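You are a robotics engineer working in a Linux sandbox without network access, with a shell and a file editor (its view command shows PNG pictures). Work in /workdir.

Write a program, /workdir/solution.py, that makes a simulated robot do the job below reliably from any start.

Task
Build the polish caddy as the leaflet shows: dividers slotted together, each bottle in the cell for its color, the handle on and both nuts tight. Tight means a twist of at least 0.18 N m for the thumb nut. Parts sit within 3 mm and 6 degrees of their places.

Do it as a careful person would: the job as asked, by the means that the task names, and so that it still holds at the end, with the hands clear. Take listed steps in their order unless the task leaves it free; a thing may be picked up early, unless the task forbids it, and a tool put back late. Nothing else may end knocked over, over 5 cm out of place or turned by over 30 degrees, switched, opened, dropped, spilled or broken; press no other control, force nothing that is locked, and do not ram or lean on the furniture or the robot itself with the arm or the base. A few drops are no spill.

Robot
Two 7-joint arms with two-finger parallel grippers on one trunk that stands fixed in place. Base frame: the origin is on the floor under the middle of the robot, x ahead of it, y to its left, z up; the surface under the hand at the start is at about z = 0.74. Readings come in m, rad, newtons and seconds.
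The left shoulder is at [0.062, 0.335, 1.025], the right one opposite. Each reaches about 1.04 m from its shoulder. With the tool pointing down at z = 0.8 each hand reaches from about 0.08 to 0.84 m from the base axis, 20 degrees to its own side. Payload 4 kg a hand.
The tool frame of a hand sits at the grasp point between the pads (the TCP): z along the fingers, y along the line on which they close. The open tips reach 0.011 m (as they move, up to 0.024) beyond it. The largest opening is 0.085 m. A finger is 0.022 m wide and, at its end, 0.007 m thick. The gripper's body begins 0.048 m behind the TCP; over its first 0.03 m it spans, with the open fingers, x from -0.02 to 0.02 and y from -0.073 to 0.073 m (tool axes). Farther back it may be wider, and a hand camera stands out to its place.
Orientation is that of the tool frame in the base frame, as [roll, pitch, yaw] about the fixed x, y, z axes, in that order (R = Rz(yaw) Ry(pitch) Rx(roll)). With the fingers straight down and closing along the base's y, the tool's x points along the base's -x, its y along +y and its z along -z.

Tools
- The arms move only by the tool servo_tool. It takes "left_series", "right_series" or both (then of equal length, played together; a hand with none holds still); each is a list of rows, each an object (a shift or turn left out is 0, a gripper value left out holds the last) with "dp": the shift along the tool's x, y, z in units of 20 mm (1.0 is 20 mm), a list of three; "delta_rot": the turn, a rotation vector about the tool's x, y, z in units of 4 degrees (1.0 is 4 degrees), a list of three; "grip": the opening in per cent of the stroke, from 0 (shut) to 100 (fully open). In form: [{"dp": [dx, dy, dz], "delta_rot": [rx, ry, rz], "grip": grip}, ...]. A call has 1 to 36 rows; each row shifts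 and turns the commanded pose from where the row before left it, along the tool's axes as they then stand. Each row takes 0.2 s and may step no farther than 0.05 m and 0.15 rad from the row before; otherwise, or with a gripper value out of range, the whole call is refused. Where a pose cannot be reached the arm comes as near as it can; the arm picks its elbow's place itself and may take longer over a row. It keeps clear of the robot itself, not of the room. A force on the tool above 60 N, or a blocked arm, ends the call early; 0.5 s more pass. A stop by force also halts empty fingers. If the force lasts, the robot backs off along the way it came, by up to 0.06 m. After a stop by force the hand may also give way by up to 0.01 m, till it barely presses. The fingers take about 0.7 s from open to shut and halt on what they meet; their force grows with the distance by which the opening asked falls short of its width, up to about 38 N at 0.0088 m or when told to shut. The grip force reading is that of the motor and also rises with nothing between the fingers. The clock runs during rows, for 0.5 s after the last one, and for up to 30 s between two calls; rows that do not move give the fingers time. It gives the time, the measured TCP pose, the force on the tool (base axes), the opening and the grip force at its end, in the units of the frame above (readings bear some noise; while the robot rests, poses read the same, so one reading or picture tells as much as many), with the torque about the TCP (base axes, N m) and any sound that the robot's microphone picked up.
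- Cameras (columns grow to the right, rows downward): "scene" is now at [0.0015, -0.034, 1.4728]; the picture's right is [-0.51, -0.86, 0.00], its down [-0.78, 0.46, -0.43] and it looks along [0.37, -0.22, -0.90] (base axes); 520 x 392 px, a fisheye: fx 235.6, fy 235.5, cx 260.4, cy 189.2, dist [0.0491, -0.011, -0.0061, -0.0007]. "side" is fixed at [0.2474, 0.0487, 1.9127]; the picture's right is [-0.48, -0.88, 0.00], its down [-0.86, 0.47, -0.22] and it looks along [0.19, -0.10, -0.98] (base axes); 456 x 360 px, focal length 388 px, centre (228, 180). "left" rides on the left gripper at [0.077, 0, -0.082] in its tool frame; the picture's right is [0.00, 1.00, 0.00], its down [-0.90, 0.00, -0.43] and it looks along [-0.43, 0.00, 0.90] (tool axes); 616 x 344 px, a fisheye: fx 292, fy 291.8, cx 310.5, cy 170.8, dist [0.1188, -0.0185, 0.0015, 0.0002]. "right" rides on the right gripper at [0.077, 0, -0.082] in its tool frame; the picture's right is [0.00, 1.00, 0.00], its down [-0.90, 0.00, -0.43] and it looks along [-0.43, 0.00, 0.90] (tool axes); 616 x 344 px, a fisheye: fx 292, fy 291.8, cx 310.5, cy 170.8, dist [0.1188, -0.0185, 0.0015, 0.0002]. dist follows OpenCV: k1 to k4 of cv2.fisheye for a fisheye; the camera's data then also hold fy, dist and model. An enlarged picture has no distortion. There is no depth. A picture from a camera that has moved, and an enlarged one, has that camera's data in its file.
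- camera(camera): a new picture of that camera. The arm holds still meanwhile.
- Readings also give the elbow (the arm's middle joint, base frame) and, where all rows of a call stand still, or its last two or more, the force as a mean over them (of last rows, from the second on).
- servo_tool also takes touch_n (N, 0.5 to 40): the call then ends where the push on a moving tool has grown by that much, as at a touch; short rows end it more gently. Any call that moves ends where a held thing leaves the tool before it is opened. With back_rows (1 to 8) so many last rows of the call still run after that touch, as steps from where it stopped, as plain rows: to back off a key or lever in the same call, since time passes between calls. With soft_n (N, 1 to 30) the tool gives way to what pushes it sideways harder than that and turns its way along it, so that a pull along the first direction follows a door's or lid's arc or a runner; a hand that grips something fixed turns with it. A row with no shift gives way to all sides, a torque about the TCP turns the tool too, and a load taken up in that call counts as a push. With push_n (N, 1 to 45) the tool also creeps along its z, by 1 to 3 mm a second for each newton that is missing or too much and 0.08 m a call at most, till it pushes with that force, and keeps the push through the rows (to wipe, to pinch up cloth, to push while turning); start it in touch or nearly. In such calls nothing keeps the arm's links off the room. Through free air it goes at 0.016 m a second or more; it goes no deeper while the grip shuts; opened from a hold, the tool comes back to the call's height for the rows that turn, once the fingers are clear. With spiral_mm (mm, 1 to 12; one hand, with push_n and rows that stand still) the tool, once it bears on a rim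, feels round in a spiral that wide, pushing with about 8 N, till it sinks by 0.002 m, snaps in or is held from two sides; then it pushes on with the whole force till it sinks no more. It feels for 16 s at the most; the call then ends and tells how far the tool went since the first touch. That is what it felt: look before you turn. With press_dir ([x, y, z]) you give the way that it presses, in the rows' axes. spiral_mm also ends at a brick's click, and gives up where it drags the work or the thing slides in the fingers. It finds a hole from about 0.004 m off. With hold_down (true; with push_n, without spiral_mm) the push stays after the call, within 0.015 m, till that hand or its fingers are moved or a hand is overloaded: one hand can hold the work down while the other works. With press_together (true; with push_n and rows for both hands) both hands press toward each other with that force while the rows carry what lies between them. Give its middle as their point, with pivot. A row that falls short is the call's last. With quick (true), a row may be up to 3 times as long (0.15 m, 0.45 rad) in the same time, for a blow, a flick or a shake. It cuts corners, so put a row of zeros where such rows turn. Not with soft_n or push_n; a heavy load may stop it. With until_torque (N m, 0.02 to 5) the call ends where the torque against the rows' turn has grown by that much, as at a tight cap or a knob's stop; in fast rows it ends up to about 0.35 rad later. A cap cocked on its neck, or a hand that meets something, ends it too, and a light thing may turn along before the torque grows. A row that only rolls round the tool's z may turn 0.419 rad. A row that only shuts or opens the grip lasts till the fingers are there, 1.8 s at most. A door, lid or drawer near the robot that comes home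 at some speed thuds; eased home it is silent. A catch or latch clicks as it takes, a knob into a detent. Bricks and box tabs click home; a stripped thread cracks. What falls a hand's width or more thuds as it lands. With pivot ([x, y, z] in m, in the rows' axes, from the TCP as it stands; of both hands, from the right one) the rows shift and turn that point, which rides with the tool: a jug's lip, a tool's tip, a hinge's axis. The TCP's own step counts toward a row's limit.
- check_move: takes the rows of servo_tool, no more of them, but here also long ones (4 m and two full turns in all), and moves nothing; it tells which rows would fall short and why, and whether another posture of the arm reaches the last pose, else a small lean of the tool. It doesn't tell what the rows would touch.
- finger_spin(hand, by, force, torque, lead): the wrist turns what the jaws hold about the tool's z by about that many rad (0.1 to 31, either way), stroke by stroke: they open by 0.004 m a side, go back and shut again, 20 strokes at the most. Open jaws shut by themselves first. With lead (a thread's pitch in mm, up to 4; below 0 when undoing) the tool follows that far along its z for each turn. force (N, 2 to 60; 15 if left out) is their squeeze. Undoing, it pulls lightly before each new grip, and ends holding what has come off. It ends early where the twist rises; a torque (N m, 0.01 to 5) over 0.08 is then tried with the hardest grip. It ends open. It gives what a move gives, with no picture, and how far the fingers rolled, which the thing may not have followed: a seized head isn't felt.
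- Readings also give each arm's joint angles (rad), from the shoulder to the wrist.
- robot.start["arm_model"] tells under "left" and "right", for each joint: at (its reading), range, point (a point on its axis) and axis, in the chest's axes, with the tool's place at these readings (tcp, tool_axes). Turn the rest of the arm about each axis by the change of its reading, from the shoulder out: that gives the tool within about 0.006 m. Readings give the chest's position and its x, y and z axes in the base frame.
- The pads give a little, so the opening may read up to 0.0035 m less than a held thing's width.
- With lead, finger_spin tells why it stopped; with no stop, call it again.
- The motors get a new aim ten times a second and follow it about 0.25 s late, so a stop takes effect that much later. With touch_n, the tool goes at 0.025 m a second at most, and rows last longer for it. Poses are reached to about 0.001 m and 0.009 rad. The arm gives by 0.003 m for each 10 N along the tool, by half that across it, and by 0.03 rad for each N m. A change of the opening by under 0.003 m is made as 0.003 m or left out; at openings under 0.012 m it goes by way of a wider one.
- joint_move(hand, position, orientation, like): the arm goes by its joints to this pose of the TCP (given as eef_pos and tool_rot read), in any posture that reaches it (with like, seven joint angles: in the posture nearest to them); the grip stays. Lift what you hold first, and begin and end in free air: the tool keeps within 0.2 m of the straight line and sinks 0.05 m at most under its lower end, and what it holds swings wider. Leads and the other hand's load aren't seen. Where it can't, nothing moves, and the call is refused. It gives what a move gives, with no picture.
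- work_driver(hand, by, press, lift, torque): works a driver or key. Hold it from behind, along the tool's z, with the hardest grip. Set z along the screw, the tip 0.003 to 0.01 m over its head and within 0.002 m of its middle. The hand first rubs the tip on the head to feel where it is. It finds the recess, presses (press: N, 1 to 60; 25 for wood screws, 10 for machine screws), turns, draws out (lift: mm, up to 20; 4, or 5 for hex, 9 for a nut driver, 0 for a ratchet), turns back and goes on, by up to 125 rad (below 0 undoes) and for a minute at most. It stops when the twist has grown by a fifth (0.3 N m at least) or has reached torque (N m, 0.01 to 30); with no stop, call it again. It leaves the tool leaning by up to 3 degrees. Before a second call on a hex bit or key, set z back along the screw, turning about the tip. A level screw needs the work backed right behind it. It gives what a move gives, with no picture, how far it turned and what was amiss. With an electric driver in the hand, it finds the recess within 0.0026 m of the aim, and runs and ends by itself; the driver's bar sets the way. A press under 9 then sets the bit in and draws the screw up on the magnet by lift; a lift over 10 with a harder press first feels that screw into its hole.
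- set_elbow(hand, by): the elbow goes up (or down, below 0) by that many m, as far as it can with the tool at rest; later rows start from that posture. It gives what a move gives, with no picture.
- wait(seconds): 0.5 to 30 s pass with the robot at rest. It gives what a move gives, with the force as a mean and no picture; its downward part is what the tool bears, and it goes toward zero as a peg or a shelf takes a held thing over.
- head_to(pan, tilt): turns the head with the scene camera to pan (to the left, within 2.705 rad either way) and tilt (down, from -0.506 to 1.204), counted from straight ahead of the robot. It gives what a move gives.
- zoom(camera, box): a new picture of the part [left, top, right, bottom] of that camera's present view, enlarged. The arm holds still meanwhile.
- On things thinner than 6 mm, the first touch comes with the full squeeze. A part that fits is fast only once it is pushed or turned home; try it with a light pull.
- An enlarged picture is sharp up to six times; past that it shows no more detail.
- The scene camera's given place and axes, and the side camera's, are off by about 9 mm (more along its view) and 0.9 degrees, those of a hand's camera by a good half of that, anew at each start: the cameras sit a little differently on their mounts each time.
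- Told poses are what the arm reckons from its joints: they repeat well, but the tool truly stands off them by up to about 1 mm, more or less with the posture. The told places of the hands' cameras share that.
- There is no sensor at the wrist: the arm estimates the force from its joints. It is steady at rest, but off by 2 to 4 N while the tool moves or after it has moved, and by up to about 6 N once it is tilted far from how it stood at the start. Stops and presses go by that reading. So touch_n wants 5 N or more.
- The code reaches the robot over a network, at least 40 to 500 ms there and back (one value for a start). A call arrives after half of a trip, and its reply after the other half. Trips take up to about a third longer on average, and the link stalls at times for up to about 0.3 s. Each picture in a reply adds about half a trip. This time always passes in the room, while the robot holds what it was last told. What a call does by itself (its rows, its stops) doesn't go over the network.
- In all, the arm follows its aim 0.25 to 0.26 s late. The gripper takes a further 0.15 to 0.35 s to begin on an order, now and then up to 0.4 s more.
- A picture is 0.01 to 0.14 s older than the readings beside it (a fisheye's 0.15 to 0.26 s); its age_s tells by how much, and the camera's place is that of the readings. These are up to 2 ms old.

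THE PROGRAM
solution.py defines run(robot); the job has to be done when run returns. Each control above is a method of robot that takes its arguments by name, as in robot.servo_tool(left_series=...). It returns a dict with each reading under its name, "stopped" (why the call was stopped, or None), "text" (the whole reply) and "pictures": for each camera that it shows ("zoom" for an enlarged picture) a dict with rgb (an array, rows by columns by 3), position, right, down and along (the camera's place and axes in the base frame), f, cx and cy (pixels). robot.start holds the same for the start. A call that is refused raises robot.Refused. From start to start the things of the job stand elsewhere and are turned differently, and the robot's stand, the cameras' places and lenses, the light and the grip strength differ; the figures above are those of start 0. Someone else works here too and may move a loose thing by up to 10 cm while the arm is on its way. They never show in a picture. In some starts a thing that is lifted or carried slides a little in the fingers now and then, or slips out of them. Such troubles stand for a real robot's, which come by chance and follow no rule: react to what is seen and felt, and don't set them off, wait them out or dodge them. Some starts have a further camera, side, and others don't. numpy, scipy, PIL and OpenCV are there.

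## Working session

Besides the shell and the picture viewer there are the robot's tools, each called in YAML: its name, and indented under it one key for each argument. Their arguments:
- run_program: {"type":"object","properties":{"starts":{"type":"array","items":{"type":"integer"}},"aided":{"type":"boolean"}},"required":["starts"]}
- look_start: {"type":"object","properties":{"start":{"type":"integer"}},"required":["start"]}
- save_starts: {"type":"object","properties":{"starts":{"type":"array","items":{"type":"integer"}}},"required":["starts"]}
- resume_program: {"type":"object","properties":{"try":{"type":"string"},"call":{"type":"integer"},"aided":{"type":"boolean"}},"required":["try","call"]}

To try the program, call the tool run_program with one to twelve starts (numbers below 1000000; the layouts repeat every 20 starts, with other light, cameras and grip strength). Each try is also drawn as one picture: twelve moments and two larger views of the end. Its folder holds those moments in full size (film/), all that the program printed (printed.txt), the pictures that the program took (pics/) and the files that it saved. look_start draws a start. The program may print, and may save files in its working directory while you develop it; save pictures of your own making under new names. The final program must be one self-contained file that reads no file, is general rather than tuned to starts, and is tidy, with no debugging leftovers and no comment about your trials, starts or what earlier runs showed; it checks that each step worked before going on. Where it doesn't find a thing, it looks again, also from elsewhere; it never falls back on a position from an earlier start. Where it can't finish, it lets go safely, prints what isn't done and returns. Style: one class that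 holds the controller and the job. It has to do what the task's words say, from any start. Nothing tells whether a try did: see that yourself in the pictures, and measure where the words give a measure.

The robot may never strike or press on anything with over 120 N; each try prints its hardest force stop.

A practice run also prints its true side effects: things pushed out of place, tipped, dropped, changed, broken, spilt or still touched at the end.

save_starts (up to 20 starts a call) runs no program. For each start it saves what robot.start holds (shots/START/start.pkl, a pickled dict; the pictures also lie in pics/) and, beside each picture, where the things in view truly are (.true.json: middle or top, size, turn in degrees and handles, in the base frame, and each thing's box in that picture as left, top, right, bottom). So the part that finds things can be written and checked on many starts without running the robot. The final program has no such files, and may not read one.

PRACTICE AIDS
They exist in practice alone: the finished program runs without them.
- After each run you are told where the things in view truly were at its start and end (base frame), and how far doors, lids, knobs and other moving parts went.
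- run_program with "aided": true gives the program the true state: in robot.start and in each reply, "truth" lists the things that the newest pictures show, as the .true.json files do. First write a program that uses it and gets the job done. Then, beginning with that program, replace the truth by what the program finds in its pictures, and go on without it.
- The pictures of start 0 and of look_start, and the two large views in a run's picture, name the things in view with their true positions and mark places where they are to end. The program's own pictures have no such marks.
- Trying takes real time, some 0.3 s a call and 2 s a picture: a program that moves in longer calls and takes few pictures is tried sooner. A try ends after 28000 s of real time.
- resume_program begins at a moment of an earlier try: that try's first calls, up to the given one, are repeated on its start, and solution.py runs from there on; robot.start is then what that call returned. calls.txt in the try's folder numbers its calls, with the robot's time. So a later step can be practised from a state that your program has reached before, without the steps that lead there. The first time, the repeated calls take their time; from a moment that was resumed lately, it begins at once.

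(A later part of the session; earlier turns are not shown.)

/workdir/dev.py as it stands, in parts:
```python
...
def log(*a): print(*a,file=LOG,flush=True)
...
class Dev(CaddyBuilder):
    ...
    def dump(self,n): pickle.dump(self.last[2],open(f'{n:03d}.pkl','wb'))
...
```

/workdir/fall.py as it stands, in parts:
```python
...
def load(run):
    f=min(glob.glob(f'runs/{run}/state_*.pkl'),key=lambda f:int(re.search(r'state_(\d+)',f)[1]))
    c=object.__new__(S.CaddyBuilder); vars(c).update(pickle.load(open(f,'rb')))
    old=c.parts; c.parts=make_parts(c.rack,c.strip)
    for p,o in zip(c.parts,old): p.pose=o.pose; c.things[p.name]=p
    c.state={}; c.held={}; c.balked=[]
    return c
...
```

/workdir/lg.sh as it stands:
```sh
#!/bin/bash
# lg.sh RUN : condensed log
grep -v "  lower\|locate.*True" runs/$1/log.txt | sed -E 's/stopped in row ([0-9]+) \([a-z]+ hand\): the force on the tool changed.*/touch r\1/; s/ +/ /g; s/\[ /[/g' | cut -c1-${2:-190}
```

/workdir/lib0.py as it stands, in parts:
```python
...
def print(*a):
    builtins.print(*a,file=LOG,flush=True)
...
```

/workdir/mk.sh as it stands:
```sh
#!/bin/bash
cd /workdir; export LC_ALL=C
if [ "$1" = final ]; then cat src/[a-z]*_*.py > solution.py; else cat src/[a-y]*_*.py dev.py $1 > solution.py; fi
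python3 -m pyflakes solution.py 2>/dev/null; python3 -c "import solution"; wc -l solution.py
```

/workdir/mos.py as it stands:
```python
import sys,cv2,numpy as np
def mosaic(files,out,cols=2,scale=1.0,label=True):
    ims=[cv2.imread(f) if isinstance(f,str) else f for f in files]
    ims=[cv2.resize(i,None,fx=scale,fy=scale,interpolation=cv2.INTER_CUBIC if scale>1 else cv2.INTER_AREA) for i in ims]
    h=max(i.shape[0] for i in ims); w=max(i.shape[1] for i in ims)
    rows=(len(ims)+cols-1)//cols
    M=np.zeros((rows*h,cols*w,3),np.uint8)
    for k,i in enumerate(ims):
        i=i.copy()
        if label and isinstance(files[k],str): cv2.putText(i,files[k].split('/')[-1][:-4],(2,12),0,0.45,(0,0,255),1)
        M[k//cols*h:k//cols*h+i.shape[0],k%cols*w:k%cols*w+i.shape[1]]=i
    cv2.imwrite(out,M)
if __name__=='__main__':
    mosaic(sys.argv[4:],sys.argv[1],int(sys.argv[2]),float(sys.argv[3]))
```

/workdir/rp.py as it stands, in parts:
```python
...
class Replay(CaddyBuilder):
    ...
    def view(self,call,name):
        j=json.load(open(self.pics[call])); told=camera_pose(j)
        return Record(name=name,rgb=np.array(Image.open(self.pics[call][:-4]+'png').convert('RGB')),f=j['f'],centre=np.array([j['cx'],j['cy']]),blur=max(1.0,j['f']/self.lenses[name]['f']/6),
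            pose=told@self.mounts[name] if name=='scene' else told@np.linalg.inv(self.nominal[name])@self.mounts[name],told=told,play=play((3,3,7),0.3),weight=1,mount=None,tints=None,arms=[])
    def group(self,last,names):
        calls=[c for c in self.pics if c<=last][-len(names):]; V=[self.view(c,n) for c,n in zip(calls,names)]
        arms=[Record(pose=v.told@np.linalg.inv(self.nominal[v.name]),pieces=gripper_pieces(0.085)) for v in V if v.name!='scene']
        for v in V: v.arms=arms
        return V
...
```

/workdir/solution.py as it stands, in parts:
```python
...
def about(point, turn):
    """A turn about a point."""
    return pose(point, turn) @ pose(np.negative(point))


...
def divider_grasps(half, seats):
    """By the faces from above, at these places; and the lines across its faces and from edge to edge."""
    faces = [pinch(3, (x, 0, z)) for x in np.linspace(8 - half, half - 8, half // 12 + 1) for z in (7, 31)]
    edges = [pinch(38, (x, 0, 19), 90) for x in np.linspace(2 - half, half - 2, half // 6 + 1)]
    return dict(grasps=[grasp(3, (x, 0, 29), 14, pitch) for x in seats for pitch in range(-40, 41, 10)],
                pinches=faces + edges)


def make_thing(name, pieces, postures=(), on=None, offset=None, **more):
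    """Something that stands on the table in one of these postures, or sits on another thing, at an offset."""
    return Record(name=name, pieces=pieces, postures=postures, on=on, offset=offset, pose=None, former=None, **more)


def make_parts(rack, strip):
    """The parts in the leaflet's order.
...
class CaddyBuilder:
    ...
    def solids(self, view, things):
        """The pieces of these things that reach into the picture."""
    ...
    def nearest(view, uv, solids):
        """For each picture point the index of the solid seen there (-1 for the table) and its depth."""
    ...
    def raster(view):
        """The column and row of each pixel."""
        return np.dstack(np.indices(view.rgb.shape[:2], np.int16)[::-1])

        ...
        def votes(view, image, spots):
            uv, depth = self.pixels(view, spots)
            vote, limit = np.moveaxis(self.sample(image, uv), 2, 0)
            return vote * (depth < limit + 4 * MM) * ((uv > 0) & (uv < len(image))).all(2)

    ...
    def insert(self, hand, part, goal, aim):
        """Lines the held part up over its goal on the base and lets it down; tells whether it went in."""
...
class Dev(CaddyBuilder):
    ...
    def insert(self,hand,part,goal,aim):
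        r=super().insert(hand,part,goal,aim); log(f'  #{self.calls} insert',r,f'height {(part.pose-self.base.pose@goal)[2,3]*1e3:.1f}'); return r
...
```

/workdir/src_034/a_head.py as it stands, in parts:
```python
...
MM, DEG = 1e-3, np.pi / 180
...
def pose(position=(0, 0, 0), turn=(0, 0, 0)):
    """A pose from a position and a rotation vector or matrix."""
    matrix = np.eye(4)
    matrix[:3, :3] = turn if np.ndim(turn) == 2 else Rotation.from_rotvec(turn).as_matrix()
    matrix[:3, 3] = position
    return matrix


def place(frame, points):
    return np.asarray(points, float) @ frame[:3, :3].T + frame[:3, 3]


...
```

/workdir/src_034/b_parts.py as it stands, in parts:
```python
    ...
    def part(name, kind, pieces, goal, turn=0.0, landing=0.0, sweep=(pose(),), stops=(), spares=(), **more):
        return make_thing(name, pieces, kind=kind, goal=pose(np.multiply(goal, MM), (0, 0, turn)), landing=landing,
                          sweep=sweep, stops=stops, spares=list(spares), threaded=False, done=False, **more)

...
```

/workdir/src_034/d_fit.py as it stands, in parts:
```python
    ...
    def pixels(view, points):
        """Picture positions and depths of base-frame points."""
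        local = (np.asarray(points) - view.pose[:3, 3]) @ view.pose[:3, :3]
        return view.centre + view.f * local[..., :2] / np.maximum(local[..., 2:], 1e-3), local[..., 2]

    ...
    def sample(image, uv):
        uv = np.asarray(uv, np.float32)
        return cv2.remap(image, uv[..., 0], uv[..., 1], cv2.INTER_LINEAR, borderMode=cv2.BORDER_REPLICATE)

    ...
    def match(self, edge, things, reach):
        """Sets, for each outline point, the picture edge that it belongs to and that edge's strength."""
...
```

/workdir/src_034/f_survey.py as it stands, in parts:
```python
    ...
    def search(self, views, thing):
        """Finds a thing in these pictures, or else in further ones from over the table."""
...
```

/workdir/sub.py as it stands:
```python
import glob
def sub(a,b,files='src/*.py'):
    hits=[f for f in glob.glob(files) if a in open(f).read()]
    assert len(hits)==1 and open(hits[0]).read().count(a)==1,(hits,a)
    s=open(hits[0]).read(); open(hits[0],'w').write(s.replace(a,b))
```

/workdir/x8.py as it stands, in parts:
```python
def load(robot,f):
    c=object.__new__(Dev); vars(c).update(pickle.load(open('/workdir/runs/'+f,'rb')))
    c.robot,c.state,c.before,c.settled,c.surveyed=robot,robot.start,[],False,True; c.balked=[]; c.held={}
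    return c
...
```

View /tmp/m.jpg

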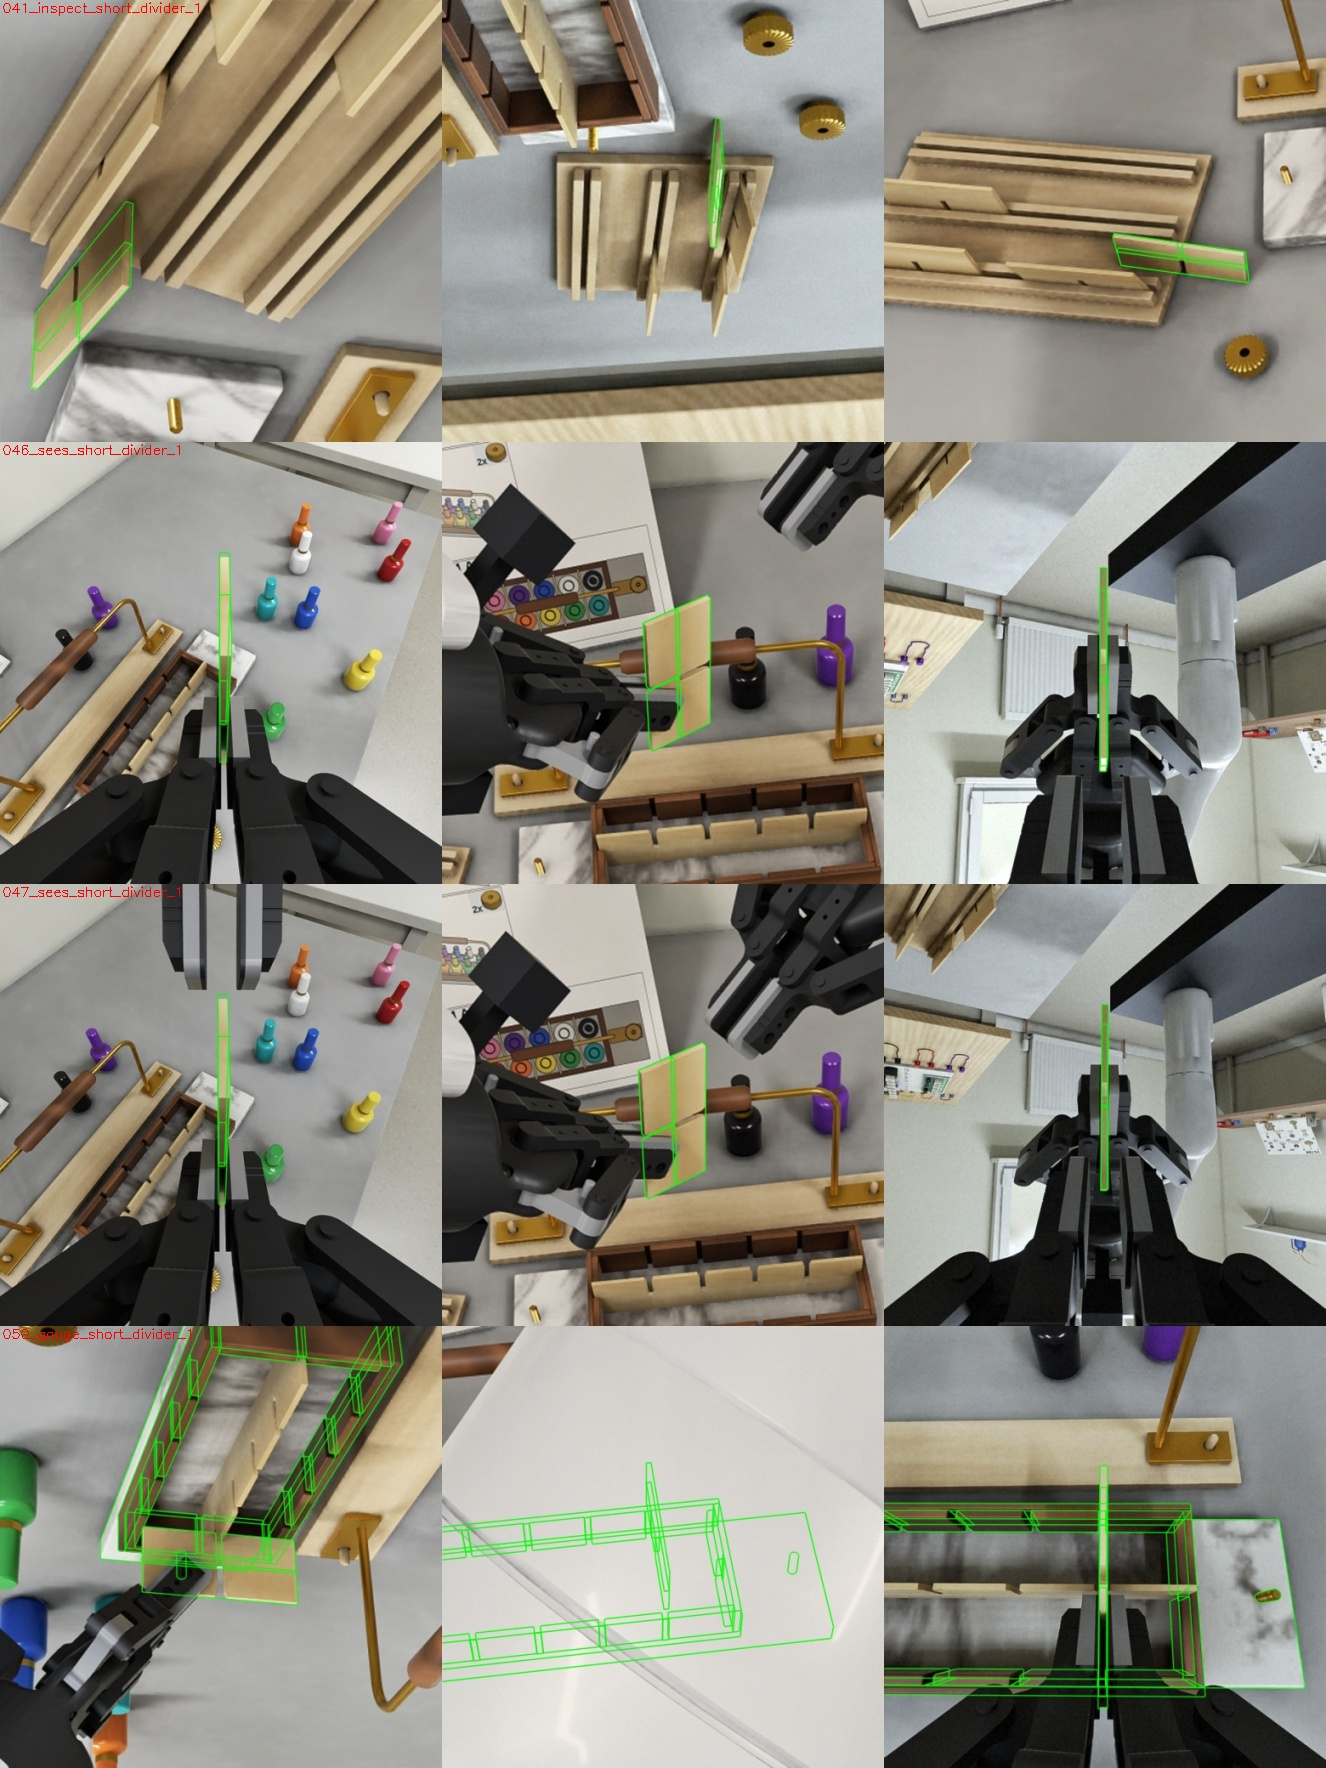

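```bash
cd /workdir; for s in 57 58 59 61; do echo "== $s"; ./lg.sh 034_start$s 150 | grep -E "INJECT|rummage (short|long)|PLAN.*(short|long)|pick False|GAVEUP|LOST" | sed -E 's/ divider//; s/ t[0-9]+ / /; s/ at \([^)]*\)//; s/rummage (short [0-9]|long) True/  R/' | awk '/INJECT (purple|pink|white|blue)/{exit} {print}' | tail -n +2 | head -42 | cut -c1-110; done
```

```text
== 57
INJECT long here (584.9,248.1,101.0,-92.3)
 #66 LOST long (585.6,248.5,141.0,-92.3)
   R (614.4,243.7,1.5,87.5) tilt 90 on None 216s
PLAN #83 long NONE
   R (614.5,207.9,1.5,87.4) tilt 90 on None 146s
PLAN #108 long left gimpro11/9 w38 lean 0 effort 44.7 handover (480.5,14.6,260.7,-0.0) tilt 45 6s
 #120 pick False 0.0099
   R (616.1,208.0,1.5,86.4) tilt 90 on None 207s
PLAN #138 long left gimpro11/9 w38 lean 0 effort 45.7 handover (458.7,25.0,258.0,37.1) tilt 46 11s
 #152 LOST long (458.5,25.2,288.0,37.1)
 #153 pick False 0.0115
   R (445.6,47.2,25.0,45.7) tilt 80 on base 186s
PLAN #172 long left gimpro7/9 w38 lean 5 effort 39.4 handover (444.7,23.3,266.5,-32.8) tilt 44 4s
PLAN #210 long right g3/9 w3 lean 29 effort 1.5 
PLAN #248 short 1 left g13/18 w3 lean 0 effort 4.7 
INJECT short 1 here (533.9,191.9,81.4,-92.0)
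 #265 LOST short 1 (534.6,192.3,121.6,-92.0)
   R (535.1,183.2,25.3,-84.8) tilt 111 on rack 154s
PLAN #282 short 1 left gimpro22/18 w38 lean 0 effort 78.7 handover (443.4,20.0,266.2,176.6) tilt 57 1s
 #293 pick False 0.0301
   R (561.3,194.4,17.2,98.9) tilt 81 on rack 123s
PLAN #311 short 1 NONE
   R (598.2,199.3,17.6,-82.7) tilt 90 on rack 173s
PLAN #336 short 1 NONE
   R (563.0,194.9,14.3,-82.2) tilt 80 on rack 182s
PLAN #361 short 1 NONE
   R (563.8,189.0,9.4,96.4) tilt 0 on rack 200s
PLAN #386 short 1 left g13/18 w3 lean 0 effort 4.6 
PLAN #590 short 1 left g13/18 w3 lean 44 effort 3.2 
PLAN #766 short 1 left g13/18 w3 lean 46 effort 205.8 stop (718.5,320.6,40.8,100.8) tilt 46 1s
   R (760.7,316.6,1.5,103.7) tilt 90 on None 134s
PLAN #790 short 1 left gimpro11/18 w38 lean 0 effort 46.6 handover (461.0,14.6,260.7,180.0) tilt 45 4s
PLAN #828 short 1 right g13/18 w3 lean 30 effort 3.2 
PLAN #872 short 2 left g13/18 w3 lean 0 effort 4.7 
INJECT short 2 base (394.9,-95.9,92.9,-5.4)
 #888 LOST short 2 (395.4,-95.5,133.3,-5.4)
 rummage short 2 False (395.4,-95.5,133.3,-5.4) tilt 20 on None 134s
   R (512.2,289.6,1.5,-83.8) tilt 42 on rack 113s
PLAN #919 short 2 NONE
 rummage short 2 False (512.2,289.6,1.5,-83.8) tilt 42 on None 114s
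   R (541.3,287.4,24.7,-83.9) tilt 118 on rack 89s
PLAN #958 short 2 NONE
== 58
INJECT long table (357.1,-82.4,61.1,-81.0)
 #67 LOST long (356.9,-82.8,100.8,-81.0)
   R (357.8,-84.5,1.5,95.6) tilt 90 on None 239s
PLAN #84 long left gimpro11/9 w38 lean 0 effort 44.1 handover (438.9,14.6,260.7,180.0) tilt 45 15s
PLAN #122 long right g4/9 w3 lean 29 effort 1.4 
PLAN #162 short 1 right g4/18 w3 lean 0 effort 5.2 
INJECT short 1 here (499.4,196.2,105.3,98.8)
 #179 LOST short 1 (499.1,196.6,144.9,98.8)
   R (505.9,182.9,8.6,98.2) tilt 71 on rack 177s
PLAN #197 short 1 NONE
   R (509.9,135.8,7.0,92.4) tilt 74 on None 176s
PLAN #222 short 1 right gimpro12/18 w38 lean 0 effort 47.9 handover (435.0,-7.7,260.8,149.1) tilt 39 7s
PLAN #260 short 1 left g5/18 w3 lean 32 effort 5.8 
PLAN #298 short 2 left g4/18 w3 lean 0 effort 5.1 
INJECT short 2 base (527.5,-172.1,93.4,-5.5)
 #314 LOST short 2 (528.5,-171.5,133.0,-5.5)
   R (525.6,-138.0,53.6,177.8) tilt 90 on base 184s
PLAN #331 short 2 right gimpro6/18 w38 lean 0 effort 47.9 handover (451.0,-20.3,263.2,-29.9) tilt 45 10s
PLAN #369 short 2 left g13/18 w3 lean 33 effort 5.1 
PLAN #555 short 2 left g13/18 w3 lean 38 effort 5.1 
PLAN #739 short 2 left g13/18 w3 lean 46 effort 205.3 stop (366.3,-127.4,40.7,-80.3) tilt 46 1s
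   R (366.7,-127.2,38.0,100.6) tilt 180 on None 193s
PLAN #764 short 2 left gimpro6/18 w3 lean 0 effort 215.3 stop (364.0,-82.0,48.0,-79.4) tilt 180 6s
   R (365.5,-82.6,38.0,-79.1) tilt 180 on None 157s
PLAN #799 short 2 left gimpro6/18 w3 lean 0 effort 215.3 stop (364.0,-82.0,48.0,-79.1) tilt 180 5s
   R (365.2,-82.0,38.0,100.7) tilt 180 on None 149s
PLAN #834 short 2 left gimpro6/18 w3 lean 0 effort 215.3 stop (364.0,-82.0,48.0,-79.3) tilt 180 2s
   R (364.5,-82.4,38.0,-79.4) tilt 180 on None 138s
PLAN #869 short 2 left gimpro6/18 w3 lean 0 effort 215.3 stop (364.0,-82.0,48.0,100.6) tilt 180 3s
   R (364.3,-82.9,38.0,-79.5) tilt 180 on None 124s
PLAN #904 short 2 left gimpro6/18 w3 lean 0 effort 215.3 stop (364.0,-82.0,48.0,-79.5) tilt 180 3s
   R (364.2,-81.9,38.0,-79.3) tilt 180 on None 117s
PLAN #939 short 2 left gimpro6/18 w3 lean 0 effort 215.3 stop (364.0,-82.0,48.0,-79.3) tilt 180 1s
   R (365.4,-82.7,38.0,-79.2) tilt 180 on None 161s
PLAN #974 short 2 left gimpro6/18 w3 lean 0 effort 215.3 stop (364.0,-82.0,48.0,-79.2) tilt 180 4s
GAVEUP short 2 the short divider 2 does not go into its place
== 59
INJECT long here (518.8,178.5,77.9,-94.1)
 #67 LOST long (518.2,178.8,117.5,-94.1)
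   R (507.2,181.0,21.6,-93.9) tilt 108 on rack 200s
PLAN #84 long NONE
   R (511.3,243.9,20.9,-94.0) tilt 107 on rack 158s
PLAN #109 long left gimpro7/9 w38 lean 17 effort 41.3 handover (468.6,15.6,261.8,0.0) tilt 45 9s
PLAN #147 long right g4/9 w3 lean 29 effort 1.4 
PLAN #191 short 1 right g4/18 w3 lean 0 effort 4.6 
INJECT short 1 here (464.8,125.6,65.5,85.8)
 #209 LOST short 1 (463.5,126.3,105.9,85.8)
   R (461.8,121.9,27.0,91.6) tilt 113 on rack 211s
PLAN #227 short 1 left gimpro19/18 w38 lean 41 effort 73.2 handover (442.0,11.9,258.3,-148.7) tilt 49 4s
 #239 pick False 0.01
   R (431.7,132.1,46.7,-75.2) tilt 180 on rack 111s
PLAN #257 short 1 left gimpro6/18 w3 lean 0 effort 216.0 stop (364.0,-18.0,48.0,-75.2) tilt 180 2s
   R (363.8,-18.0,38.0,-75.1) tilt 180 on None 200s
PLAN #292 short 1 left gimpro6/18 w3 lean 0 effort 215.3 stop (364.0,-50.0,48.0,-75.1) tilt 180 5s
   R (364.1,-50.8,38.0,-74.8) tilt 180 on None 112s
PLAN #327 short 1 left gimpro6/18 w3 lean 0 effort 215.3 stop (364.0,-50.0,48.0,-74.8) tilt 180 3s
   R (364.0,-51.3,38.0,-74.9) tilt 180 on None 175s
PLAN #362 short 1 left gimpro6/18 w3 lean 0 effort 215.3 stop (364.0,-50.0,48.0,-74.9) tilt 180 5s
   R (364.2,-51.1,38.0,-74.6) tilt 180 on None 179s
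PLAN #397 short 1 left gimpro6/18 w3 lean 0 effort 215.3 stop (364.0,-50.0,48.0,105.4) tilt 180 6s
   R (363.6,-50.9,38.0,-74.5) tilt 180 on None 157s
PLAN #432 short 1 left gimpro6/18 w3 lean 0 effort 215.3 stop (364.0,-50.0,48.0,-74.5) tilt 180 6s
   R (363.3,-49.7,38.0,-74.5) tilt 180 on None 174s
PLAN #467 short 1 left gimpro6/18 w3 lean 0 effort 215.3 stop (364.0,-50.0,48.0,-74.5) tilt 180 5s
   R (363.7,-51.3,38.0,-74.6) tilt 180 on None 189s
PLAN #502 short 1 left gimpro6/18 w3 lean 0 effort 215.3 stop (364.0,-50.0,48.0,-74.6) tilt 180 5s
   R (363.7,-51.2,38.0,-74.6) tilt 180 on None 118s
PLAN #537 short 1 left gimpro6/18 w3 lean 0 effort 215.3 stop (364.0,-50.0,48.0,105.4) tilt 180 5s
   R (363.8,-50.7,38.0,-74.5) tilt 180 on None 141s
PLAN #572 short 1 left gimpro6/18 w3 lean 0 effort 215.3 stop (364.0,-50.0,48.0,-74.5) tilt 180 5s
GAVEUP short 1 the short divider 1 does not go into its place
PLAN #598 short 2 left g4/18 w3 lean 0 effort 4.9 
INJECT short 2 base (513.3,-121.8,95.0,-4.2)
 #614 LOST short 2 (513.5,-122.5,134.3,-4.2)
   R (510.2,-122.4,43.9,-4.2) tilt 23 on base 130s
PLAN #631 short 2 right g4/18 w3 lean 23 effort 5.6 
== 61
INJECT long here (561.1,317.7,67.5,-89.2)
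 #67 LOST long (561.0,317.2,107.4,-89.2)
   R (585.1,322.2,13.0,89.3) tilt 108 on None 223s
PLAN #84 long NONE
   R (585.3,315.2,12.7,89.6) tilt 108 on None 144s
PLAN #109 long NONE
   R (585.3,307.2,12.6,89.6) tilt 108 on None 216s
PLAN #134 long NONE
   R (584.1,299.3,13.6,89.4) tilt 108 on None 187s
PLAN #159 long NONE
   R (584.3,287.4,13.6,89.8) tilt 108 on None 190s
PLAN #184 long NONE
   R (583.1,282.7,11.5,89.9) tilt 105 on None 160s
PLAN #209 long NONE
   R (582.9,275.1,11.8,89.9) tilt 105 on None 177s
PLAN #234 long NONE
   R (581.6,270.1,11.6,90.1) tilt 104 on None 200s
PLAN #259 long NONE
   R (582.8,258.2,13.3,89.3) tilt 108 on None 169s
PLAN #284 long NONE
   R (581.2,251.7,12.6,90.2) tilt 106 on None 219s
PLAN #310 long NONE
   R (580.5,246.5,12.2,90.3) tilt 106 on None 227s
PLAN #335 long NONE
GAVEUP long the long divider does not go into its place
```

```bash
cd /workdir; cat rp.py; cat rp1.py; ls runs/034_start53/pics | head -8; ls runs/034_start53/pics | wc -l; df -h /workdir | tail -1; head -c 900 runs/034_start53/pics/$(ls runs/034_start53/pics | grep zoom.json | head -1)
```

```text
# replay of rummage events from a run's saved pictures
from gb import *
import json
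from PIL import Image
class Replay(CaddyBuilder):
    def __init__(self,run,call):
        self.run=run; d=f'runs/{run}/'
        fs=sorted(glob.glob(d+'pics/*_zoom.json'),key=lambda f:int(f.split('/')[-1].split('_')[0]))
        Z=[int(l.split()[0]) for l in open(d+'calls.txt') if 'zoom' in l]; self.pics=dict(zip(Z,fs))
        st=sorted(glob.glob(d+'state_*.pkl'),key=lambda f:int(re.findall(r'\d+',f)[-1])); S=pickle.load(open(st[0],'rb'))
        self.base=make_thing("base", base_pieces(), spins(30,np.pi)); self.rack=make_thing("rack", rack_pieces(),spins(30,np.pi,-np.pi)); self.strip=make_thing("handle's stand", strip_pieces(),spins(45,np.pi)); self.leaflet=make_thing('leaflet',leaflet_pieces(),[])
        self.parts=make_parts(self.rack,self.strip); self.held={}; self.balked=[]; self.things={}
        self.shoulders,self.senses,self.mounts,self.lenses=S['shoulders'],S['senses'],S['mounts'],S['lenses']; self.bounds=S.get('bounds',np.array([[0,0,-1.]]))
        for t in [self.base,self.rack,self.strip,self.leaflet]+self.parts: t.pose=t.former=S['things'][t.name].pose; self.things[t.name]=t
        self.nominal={h:pose((0.077,0,-0.082),Rotation.from_matrix(np.c_[[0,1,0],[-0.9,0,-0.43],[-0.43,0,0.9]]).as_matrix()) for h in HANDS}
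    def view(self,call,name):
        j=json.load(open(self.pics[call])); told=camera_pose(j)
        return Record(name=name,rgb=np.array(Image.open(self.pics[call][:-4]+'png').convert('RGB')),f=j['f'],centre=np.array([j['cx'],j['cy']]),blur=max(1.0,j['f']/self.lenses[name]['f']/6),
            pose=told@self.mounts[name] if name=='scene' else told@np.linalg.inv(self.nominal[name])@self.mounts[name],told=told,play=play((3,3,7),0.3),weight=1,mount=None,tints=None,arms=[])
    def group(self,last,names):
        calls=[c for c in self.pics if c<=last][-len(names):]; V=[self.view(c,n) for c,n in zip(calls,names)]
        arms=[Record(pose=v.told@np.linalg.inv(self.nominal[v.name]),pieces=gripper_pieces(0.085)) for v in V if v.name!='scene']
        for v in V: v.arms=arms
        return V
    def upto(self,name):
        for p in self.parts:
            if p.name==name: self.forget(p); return p
            self.attach(p,self.base,p.goal)
OVER=['scene']*3+['left','right']; NEAR=['left','right','scene']
from rp import *
from multiprocessing import Pool
def num(s): return np.array(s.split(','),float)
def events(run):
    out=[]; done=[]; truth=None; first={}; ins=[]; seen=set()
    for l in open(f'runs/{run}/log.txt'):
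        if l.startswith('GAVEUP'): break
        if m:=re.match(r'PLAN #(\d+) t\d+ (.*?) at',l):
            if m[2] not in first: first[m[2]]=int(m[1]); truth=None
            cur=m[2]
        if l.startswith('  sits True'): done.append(cur)
        if m:=re.match(r'\s+TRUTH \d+ (\w+) divider \[(.*?)\] (\S+) (\S+)',l):
            if m[1]==cur.split()[0]: truth=(num(m[2]),float(m[3]),float(m[4]))
        if m:=re.match(r'\s+\[\d+\] #(\d+) inspect \((.*?)\) ->',l): ins.append((int(m[1]),num(m[2])))
        if m:=re.match(r'  rummage (.*?) (True|False)',l):
            if 'divider' in m[1] and truth is not None and m[1] in first and (m[1],tuple(truth[0])) not in seen:
                seen.add((m[1],tuple(truth[0]))); out.append(Record(run=run,name=m[1],done=list(done),truth=truth,before=first[m[1]],ins=ins))
            ins=[]
    return out
def setup(e):
    c=Replay(e.run,0)
    for p in c.parts:
        if p.name in e.done: c.attach(p,c.base,p.goal)
    part=next(p for p in c.parts if p.name==e.name); c.forget(part); c.before=c.group(e.before,OVER)
    c.near=[c.group(call,NEAR) for call,_ in e.ins]; c.over=c.group(e.ins[0][0]-3,OVER)
    def look(name,middle,margin):
        def off(V): return sum(np.abs(c.pixels(v,middle)[0]/len(v.rgb)-.5).max() for v in V)
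        return next(v for v in min(c.near,key=off) if v.name==name)
    c.look=look; return c,part
def judge(e,part,f):
    return np.linalg.norm(place(f,(0,0,0.019))-e.truth[0])/MM, np.degrees(np.arccos(np.clip(f[2,2],-1,1)))-e.truth[2], wrap(bearing(f[:3,0])/DEG-e.truth[1],180)
def one(e):
    c,part=setup(e); t=time.time(); seen=[]; ins=c.inspect; c.inspect=lambda *a: (seen.append(ins(*a)),seen[-1])[1]
    ok=c.rummage(c.over,part); b=max(seen,key=lambda b:b.merit); err=judge(e,part,b.pose)
    print(f'{e.run[1:3]}.{e.run[9:]} #{e.ins[0][0]} {e.name[:5]} tilt {e.truth[2]:.0f} z{(e.truth[0][2]-TABLE)*1e3:.0f} {ok} err {err[0]:.0f} {err[1]:.0f} {err[2]:.0f}',' '.join(f'{b.match:.2f}/{b.merit:.2f}' for b in seen),f'{time.time()-t:.0f}s',flush=True)
    return ok and err[0]<4.5
ALL=[e for r in sorted(glob.glob('runs/02[789]_start*')) for e in events(os.path.basename(r))]
if __name__=='__main__':
    with Pool(2) as p: R=p.map(one,[ALL[int(i)] for i in sys.argv[1:]] or ALL,1)
    print(sum(R),len(R),[i for i,r in enumerate(R) if not r])
000_left.json
000_left.png
000_right.json
000_right.png
000_scene.json
000_scene.png
000_side.json
000_side.png
1304
/dev/vda        252G   50G   33G  61% /
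{"position": [0.0198, -0.0114, 1.482], "right": [-0.1492, -0.9888, 0.0], "down": [-0.8312, 0.1254, -0.5416], "along": [0.5356, -0.0808, -0.8406], "f": 528.3, "cx": 529.8, "cy": 253.8, "age_s": 0.21}
```

```bash
cd /workdir; export OMP_NUM_THREADS=1; cat > fl.py <<'EOF'
# dataset for the which-way-up test of dividers
from rp import *
def states(run):
    return sorted(glob.glob(f'runs/{run}/state_*.pkl'),key=lambda f:int(re.findall(r'\d+',f)[-1]))
def build():
    out=[]
    for r in sorted(glob.glob('runs/034_start*')+glob.glob('runs/030_start*')+glob.glob('runs/029_start*')):
        run=os.path.basename(r); L=open(r+'/log.txt').read().splitlines(); last=None
        try: c=Replay(run,0)
        except Exception: continue
        for i,l in enumerate(L):
            m=re.match(r'  rummage (.*? divider.*?) True',l)
            if not m: continue
            calls=[int(re.search(r'#(\d+)',x)[1]) for x in L[i-3:i] if 'inspect' in x]
            f=f'runs/{run}/state_{calls[-1]}.pkl'
            if not os.path.exists(f): continue
            S=pickle.load(open(f,'rb')); part=S['things'][m[1]]; mid=place(part.pose,(0,0,.019))
            if last is not None and np.linalg.norm(mid-last)<.015: continue
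            last=mid
            V=min((c.group(k,NEAR) for k in calls),key=lambda V:sum(np.abs(c.pixels(v,mid)[0]/len(v.rgb)-.5).max() for v in V))
            out.append((run,calls[-1],m[1],part.pose,[Record(pieces=t.pieces,pose=t.pose,name=t.name) for t in S['things'].values() if t is not part and t.name!='leaflet' and 'bottle' not in t.name],V))
    return out
if __name__=='__main__':
    D=build(); pickle.dump(D,open('/tmp/flips.pkl','wb')); print(len(D))
    c=object.__new__(CaddyBuilder); ims=[]
    for k,(run,call,name,f,sc,V) in enumerate(D):
        row=[]
        for v in V:
            side=np.sign(f[:3,1]@(v.pose[:3,3]-f[:3,3])); x0=0 if 'short' in name else 0
            g=np.stack(np.broadcast_arrays(np.arange(-32,32,.8),1.5*side,np.arange(42,-4,-.8)[:,None]),2)*MM
            row.append(c.sample(v.rgb,c.pixels(v,place(f,g))[0])[:,:,::-1])
        im=np.ascontiguousarray(np.pad(np.hstack(row),((12,2),(0,8),(0,0)))); cv2.putText(im,f'{k} {run[1:3]}.{run[9:]} #{call} {name[0]}',(0,10),0,.4,(255,255,255)); ims.append(im)
    while len(ims)%6: ims.append(ims[0]*0)
    cv2.imwrite('/tmp/m.jpg',np.vstack([np.hstack(ims[i:i+6]) for i in range(0,len(ims),6)]))
EOF
python3 fl.py
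```

```text
60
```

View /tmp/m.jpg

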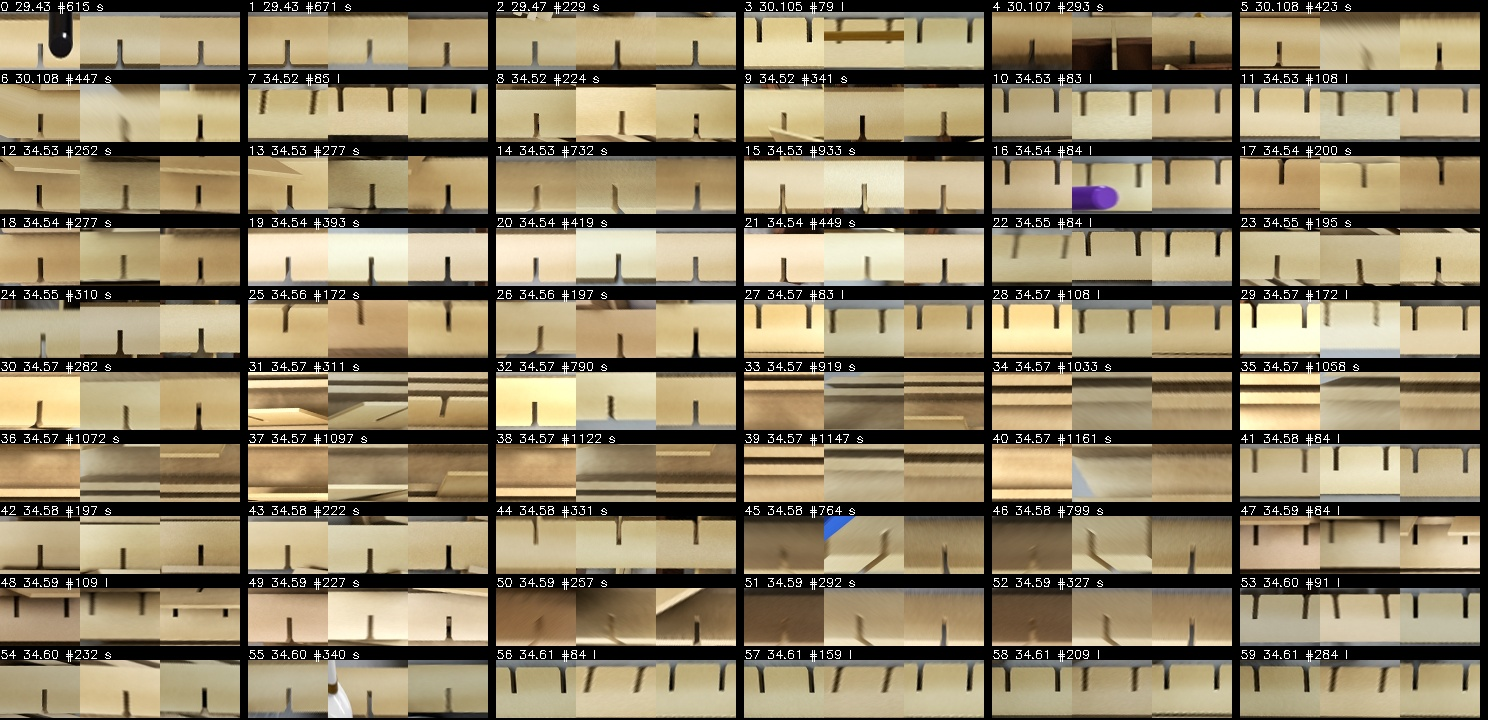

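```bash
cd /workdir; export OMP_NUM_THREADS=1; cat > /tmp/p.py <<'EOF'
import sys; sys.path.insert(0,'/workdir')
from sub import sub
sub('''    def hunches(self, views, part, low, high):''','''    def notches(self, view, image, part, frames):
        """For each pose of a divider, how plainly its slots show in a picture; below zero if they fail to."""
        marks = np.array([(x + side, 0, z) for side in (-5, 0, 5) for x, z in part.slots]) * MM
        uv, depth = self.pixels(view, marks @ frames[:, :3, :3].transpose(0, 2, 1) + frames[:, None, :3, 3])
        _, limit, shade = np.moveaxis(self.sample(image, uv), 2, 0)
        clear = ((depth < limit + 4 * MM) & ((uv > 0) & (uv < len(image))).all(2)).reshape(len(frames), 3, -1).all(1)
        left, slot, right = np.split(shade, 3, axis=1)
        plain = np.clip((np.abs(2 * slot - left - right) - 2 * np.abs(left - right)) / 0.3, 0, 1)
        facing = np.abs(((view.pose - frames)[:, :3, 3] * frames[:, :3, 1]).sum(1)) / depth.mean(1)
        return ((plain - 0.5) * clear).mean(1) * np.minimum(2 * facing, 1)

    def hunches(self, views, part, low, high):''')
sub('''        return np.float32(np.dstack([cv2.GaussianBlur(np.float32(vote), (0, 0), 1.5), depth.reshape(shape)]))''',
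'''        vote, shade = cv2.GaussianBlur(np.float32(vote), (0, 0), 1.5), np.log(view.rgb.mean(2) + 12)
        return np.float32(np.dstack([vote, depth.reshape(shape), shade]))''')
sub('''"""For each pixel, how much it speaks for the part being there, and how far off the known things are."""''','''"""For each pixel: how much it speaks for the part being there, how far off known things are, its shade."""''')
sub('''vote, limit = np.moveaxis(self.sample(image, uv), 2, 0)''','''vote, limit, _ = np.moveaxis(self.sample(image, uv), 2, 0)''')
sub('''                rating += 4 * (votes(view, image, spots) * facing).mean(1) / len(clues)
''','''                rating += 4 * (votes(view, image, spots) * facing).mean(1) / len(clues)
                if part.slots:
                    rating += self.notches(view, image, part, frames) / len(clues)
''')
sub('''def divider_grasps(half, seats):
    """By the faces from above, at these places; and the lines across its faces and from edge to edge."""''','''def divider_traits(half, seats, slots, heights):
    """Grasps from above at the seats, pinches across the faces and from edge to edge, and points in the slots."""''')
sub('''                pinches=faces + edges)''','''                pinches=faces + edges, slots=list(product(slots, heights)))''')
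sub('''**divider, **divider_grasps(103, [40])),''','''**divider, **divider_traits(103, [40], (-60, -20, 20, 60), (24, 28, 32))),''')
sub('''               offset=pose((0.058 * (-1) ** k, -0.05 * (k // 2), 0.008)), **divider, **divider_grasps(43, [-19, 19]))
          for k in range(4)),''','''               offset=pose((0.058 * (-1) ** k, -0.05 * (k // 2), 0.008)),
               **divider, **divider_traits(43, [-19, 19], [0], range(4, 17, 2))) for k in range(4)),''')
sub('''    def part(name, kind, pieces, goal, turn=0.0, landing=0.0, sweep=(pose(),), stops=(), spares=(), **more):
        return make_thing(name, pieces, kind=kind, goal=pose(np.multiply(goal, MM), (0, 0, turn)), landing=landing,
                          sweep=sweep, stops=stops, spares=list(spares), threaded=False, done=False, **more)
''','''    def part(name, kind, pieces, goal, turn=0.0, **traits):
        plain = dict(landing=0.0, sweep=[pose()], stops=[], spares=[], slots=[], threaded=False, done=False)
        goal = pose(np.multiply(goal, MM), (0, 0, turn))
        return make_thing(name, pieces, kind=kind, goal=goal, **{**plain, **traits})
''')
EOF
python3 /tmp/p.py; ./mk.sh; cat > fl2.py <<'EOF'
from solution import *
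import pickle
D=pickle.load(open('/tmp/flips.pkl','rb')); c=object.__new__(CaddyBuilder); P=make_parts(None,None); out=[]
for k,(run,call,name,f,sc,V) in enumerate(D):
    part=next(p for p in P if p.name==name); F=np.array([f,f@about((0,0,.019),(np.pi,0,0))]); r=0
    for v in V:
        depth=c.nearest(v,c.raster(v).reshape(-1,2),c.solids(v,sc+v.arms))[1].reshape(v.rgb.shape[:2])
        r=r+c.notches(v,np.float32(np.dstack([depth,depth,np.log(v.rgb.mean(2)+12)])),part,F)/3
    out.append(f'{k}:{r[0]:.2f}/{r[1]:.2f}')
print('  '.join(out))
EOF
python3 fl2.py
```

```text
1756 solution.py
0:0.45/-0.44  1:0.13/-0.45  2:0.48/-0.43  3:0.29/-0.45  4:0.25/-0.25  5:0.29/-0.37  6:0.28/-0.36  7:-0.11/-0.43  8:0.18/-0.48  9:0.23/-0.45  10:0.45/-0.46  11:0.46/-0.46  12:0.24/-0.34  13:0.19/-0.35  14:-0.12/-0.37  15:0.50/-0.45  16:0.19/-0.47  17:-0.47/0.19  18:0.18/-0.48  19:0.43/-0.39  20:0.50/-0.39  21:0.22/-0.44  22:0.32/-0.43  23:0.18/-0.48  24:0.47/-0.46  25:-0.34/0.10  26:0.20/-0.40  27:0.31/-0.47  28:0.35/-0.47  29:0.32/-0.40  30:0.46/-0.45  31:-0.49/-0.49  32:0.13/-0.47  33:-0.32/-0.44  34:-0.16/-0.23  35:-0.12/-0.16  36:-0.40/-0.29  37:-0.09/-0.38  38:-0.37/-0.32  39:-0.28/-0.21  40:-0.43/-0.38  41:-0.02/-0.49  42:0.14/-0.50  43:-0.17/-0.49  44:-0.46/0.45  45:0.03/-0.19  46:0.03/-0.20  47:0.06/-0.47  48:0.08/-0.47  49:0.19/-0.47  50:0.04/-0.25  51:-0.00/-0.26  52:-0.01/-0.26  53:0.26/-0.49  54:-0.20/-0.46  55:0.12/-0.43  56:0.31/-0.43  57:0.32/-0.43  58:0.45/-0.43  59:0.36/-0.43
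```

```bash
cd /workdir; export OMP_NUM_THREADS=1; cat > /tmp/p.py <<'EOF'
import sys; sys.path.insert(0,'/workdir')
from sub import sub
sub('''for side in (-5, 0, 5) for x, z in part.slots]''','''for side in (-6, -2, 0, 2, 6) for x, z in part.slots]''')
sub('''.reshape(len(frames), 3, -1).all(1)
        left, slot, right = np.split(shade, 3, axis=1)
        plain = np.clip((np.abs(2 * slot - left - right) - 2 * np.abs(left - right)) / 0.3, 0, 1)''','''.reshape(len(frames), 5, -1).all(1)
        left, *slot, right = np.split(shade, 5, axis=1)
        plain = np.clip((np.abs(slot - (left + right) / 2).max(0) - np.abs(left - right)) / 0.2, 0, 1)''')
EOF
python3 /tmp/p.py; ./mk.sh; python3 fl2.py;  ./lg.sh 034_start57 170 | sed -n '/INJECT short divider 2/,/PLAN #958/p' | head -24; ls runs/034_start57/*inspect_short_divider_2* | head -8
```

```text
1756 solution.py
0:0.45/-0.41  1:0.47/-0.45  2:0.48/-0.41  3:0.37/-0.45  4:0.25/-0.24  5:0.32/-0.36  6:0.30/-0.36  7:0.20/-0.43  8:0.18/-0.48  9:0.35/-0.40  10:0.47/-0.46  11:0.47/-0.46  12:0.47/-0.33  13:0.48/-0.35  14:0.44/-0.37  15:0.50/-0.44  16:0.19/-0.46  17:-0.48/0.19  18:0.18/-0.48  19:0.44/-0.38  20:0.50/-0.39  21:0.22/-0.43  22:0.44/-0.43  23:0.47/-0.47  24:0.47/-0.46  25:-0.35/0.16  26:0.20/-0.40  27:0.47/-0.46  28:0.48/-0.47  29:0.38/-0.40  30:0.46/-0.45  31:-0.42/-0.39  32:0.46/-0.45  33:-0.30/-0.41  34:-0.16/-0.19  35:-0.12/-0.13  36:-0.41/-0.27  37:-0.10/-0.35  38:-0.42/-0.32  39:-0.27/-0.19  40:-0.41/-0.36  41:0.50/-0.48  42:0.14/-0.50  43:0.50/-0.49  44:-0.45/0.45  45:0.03/-0.19  46:0.03/-0.20  47:0.08/-0.46  48:0.12/-0.47  49:0.19/-0.47  50:0.04/-0.25  51:-0.00/-0.26  52:0.00/-0.25  53:0.50/-0.49  54:0.13/-0.45  55:0.44/-0.43  56:0.44/-0.43  57:0.42/-0.43  58:0.45/-0.43  59:0.44/-0.43
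INJECT short divider 2 base (394.9,-95.9,92.9,-5.4)
 #888 LOST short divider 2 (395.4,-95.5,133.3,-5.4)
 rest left [21. 35. -30. 92. 3. 44. -41.] [-51. 19. -6. 79. -25. 101. -56.]
 [121] #899 inspect (541.6,304.8,22.3,151.7) -> (529.3,250.9,39.0,96.2) tilt 145 match 0.55 merit 0.62
 [122] #902 inspect (361.2,-66.3,51.1,-25.5) -> (380.4,-63.8,24.2,164.6) tilt 60 match 0.51 merit 0.49
 [123] #905 inspect (539.5,308.7,8.0,-83.6) -> (505.5,293.8,10.0,-84.5) tilt 60 match 0.45 merit 0.64
 rummage short divider 2 False (395.4,-95.5,133.3,-5.4) tilt 20 on None 134s
 [124] #913 inspect (482.4,-770.4,1.3,-135.6) -> (486.7,-757.6,7.5,96.3) tilt 44 match 0.02 merit -0.02
 [125] #916 inspect (454.4,-766.1,52.9,9.0) -> (520.6,-772.5,8.1,-78.9) tilt 39 match 0.18 merit 0.12
 [126] #919 inspect (539.5,308.7,8.0,-83.6) -> (512.2,289.6,1.5,-83.8) tilt 42 match 0.63 merit 0.61
 rummage short divider 2 True (512.2,289.6,1.5,-83.8) tilt 42 on rack 113s
PLAN #919 t1651 short divider 2 at (512.2,289.6,1.5,-83.8) NONE
 #919 SHOVE
 #926 shoved
 #926 DOUBT
 [128] #938 inspect (544.7,306.8,24.2,145.2) -> (536.5,292.5,22.5,-83.7) tilt 102 match 0.49 merit 0.64
 [129] #941 inspect (359.6,-101.3,28.0,-33.0) -> (360.9,-68.4,50.6,-45.1) tilt 118 match 0.11 merit 0.12
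 [130] #944 inspect (539.5,308.7,8.0,-83.6) -> (534.9,299.0,26.6,96.3) tilt 122 match 0.49 merit 0.61
 rummage short divider 2 False (512.2,289.6,1.5,-83.8) tilt 42 on None 114s
 [131] #952 inspect (481.7,-769.4,1.1,-138.8) -> (494.9,-727.7,8.9,-87.4) tilt 41 match 0.02 merit -0.01
 [132] #955 inspect (437.1,-775.1,50.3,-10.4) -> (520.0,-768.1,10.0,-76.4) tilt 41 match 0.18 merit 0.12
 [133] #958 inspect (539.5,308.7,8.0,-83.6) -> (541.3,287.4,24.7,-83.9) tilt 118 match 0.51 merit 0.62
 rummage short divider 2 True (541.3,287.4,24.7,-83.9) tilt 118 on rack 89s
PLAN #958 t1770 short divider 2 at (541.3,287.4,24.7,-83.9) NONE
runs/034_start57/121_inspect_short_divider_2.jpg
runs/034_start57/122_inspect_short_divider_2.jpg
runs/034_start57/123_inspect_short_divider_2.jpg
runs/034_start57/124_inspect_short_divider_2.jpg
runs/034_start57/125_inspect_short_divider_2.jpg
runs/034_start57/126_inspect_short_divider_2.jpg
runs/034_start57/128_inspect_short_divider_2.jpg
runs/034_start57/129_inspect_short_divider_2.jpg
```

```bash
cd /workdir; python3 mos.py /tmp/m.jpg 1 0.8 runs/034_start57/12[29]_*.jpg; ./lg.sh 034_start61 170 | grep -A3 SHOVE | grep touch | head -12
```

```text
 #289 t904 left z26.5 hd-15 w0.0 F[1.3, 1.4, -1.0] T[-0.28, 0.11, 0.09] touch r5
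```

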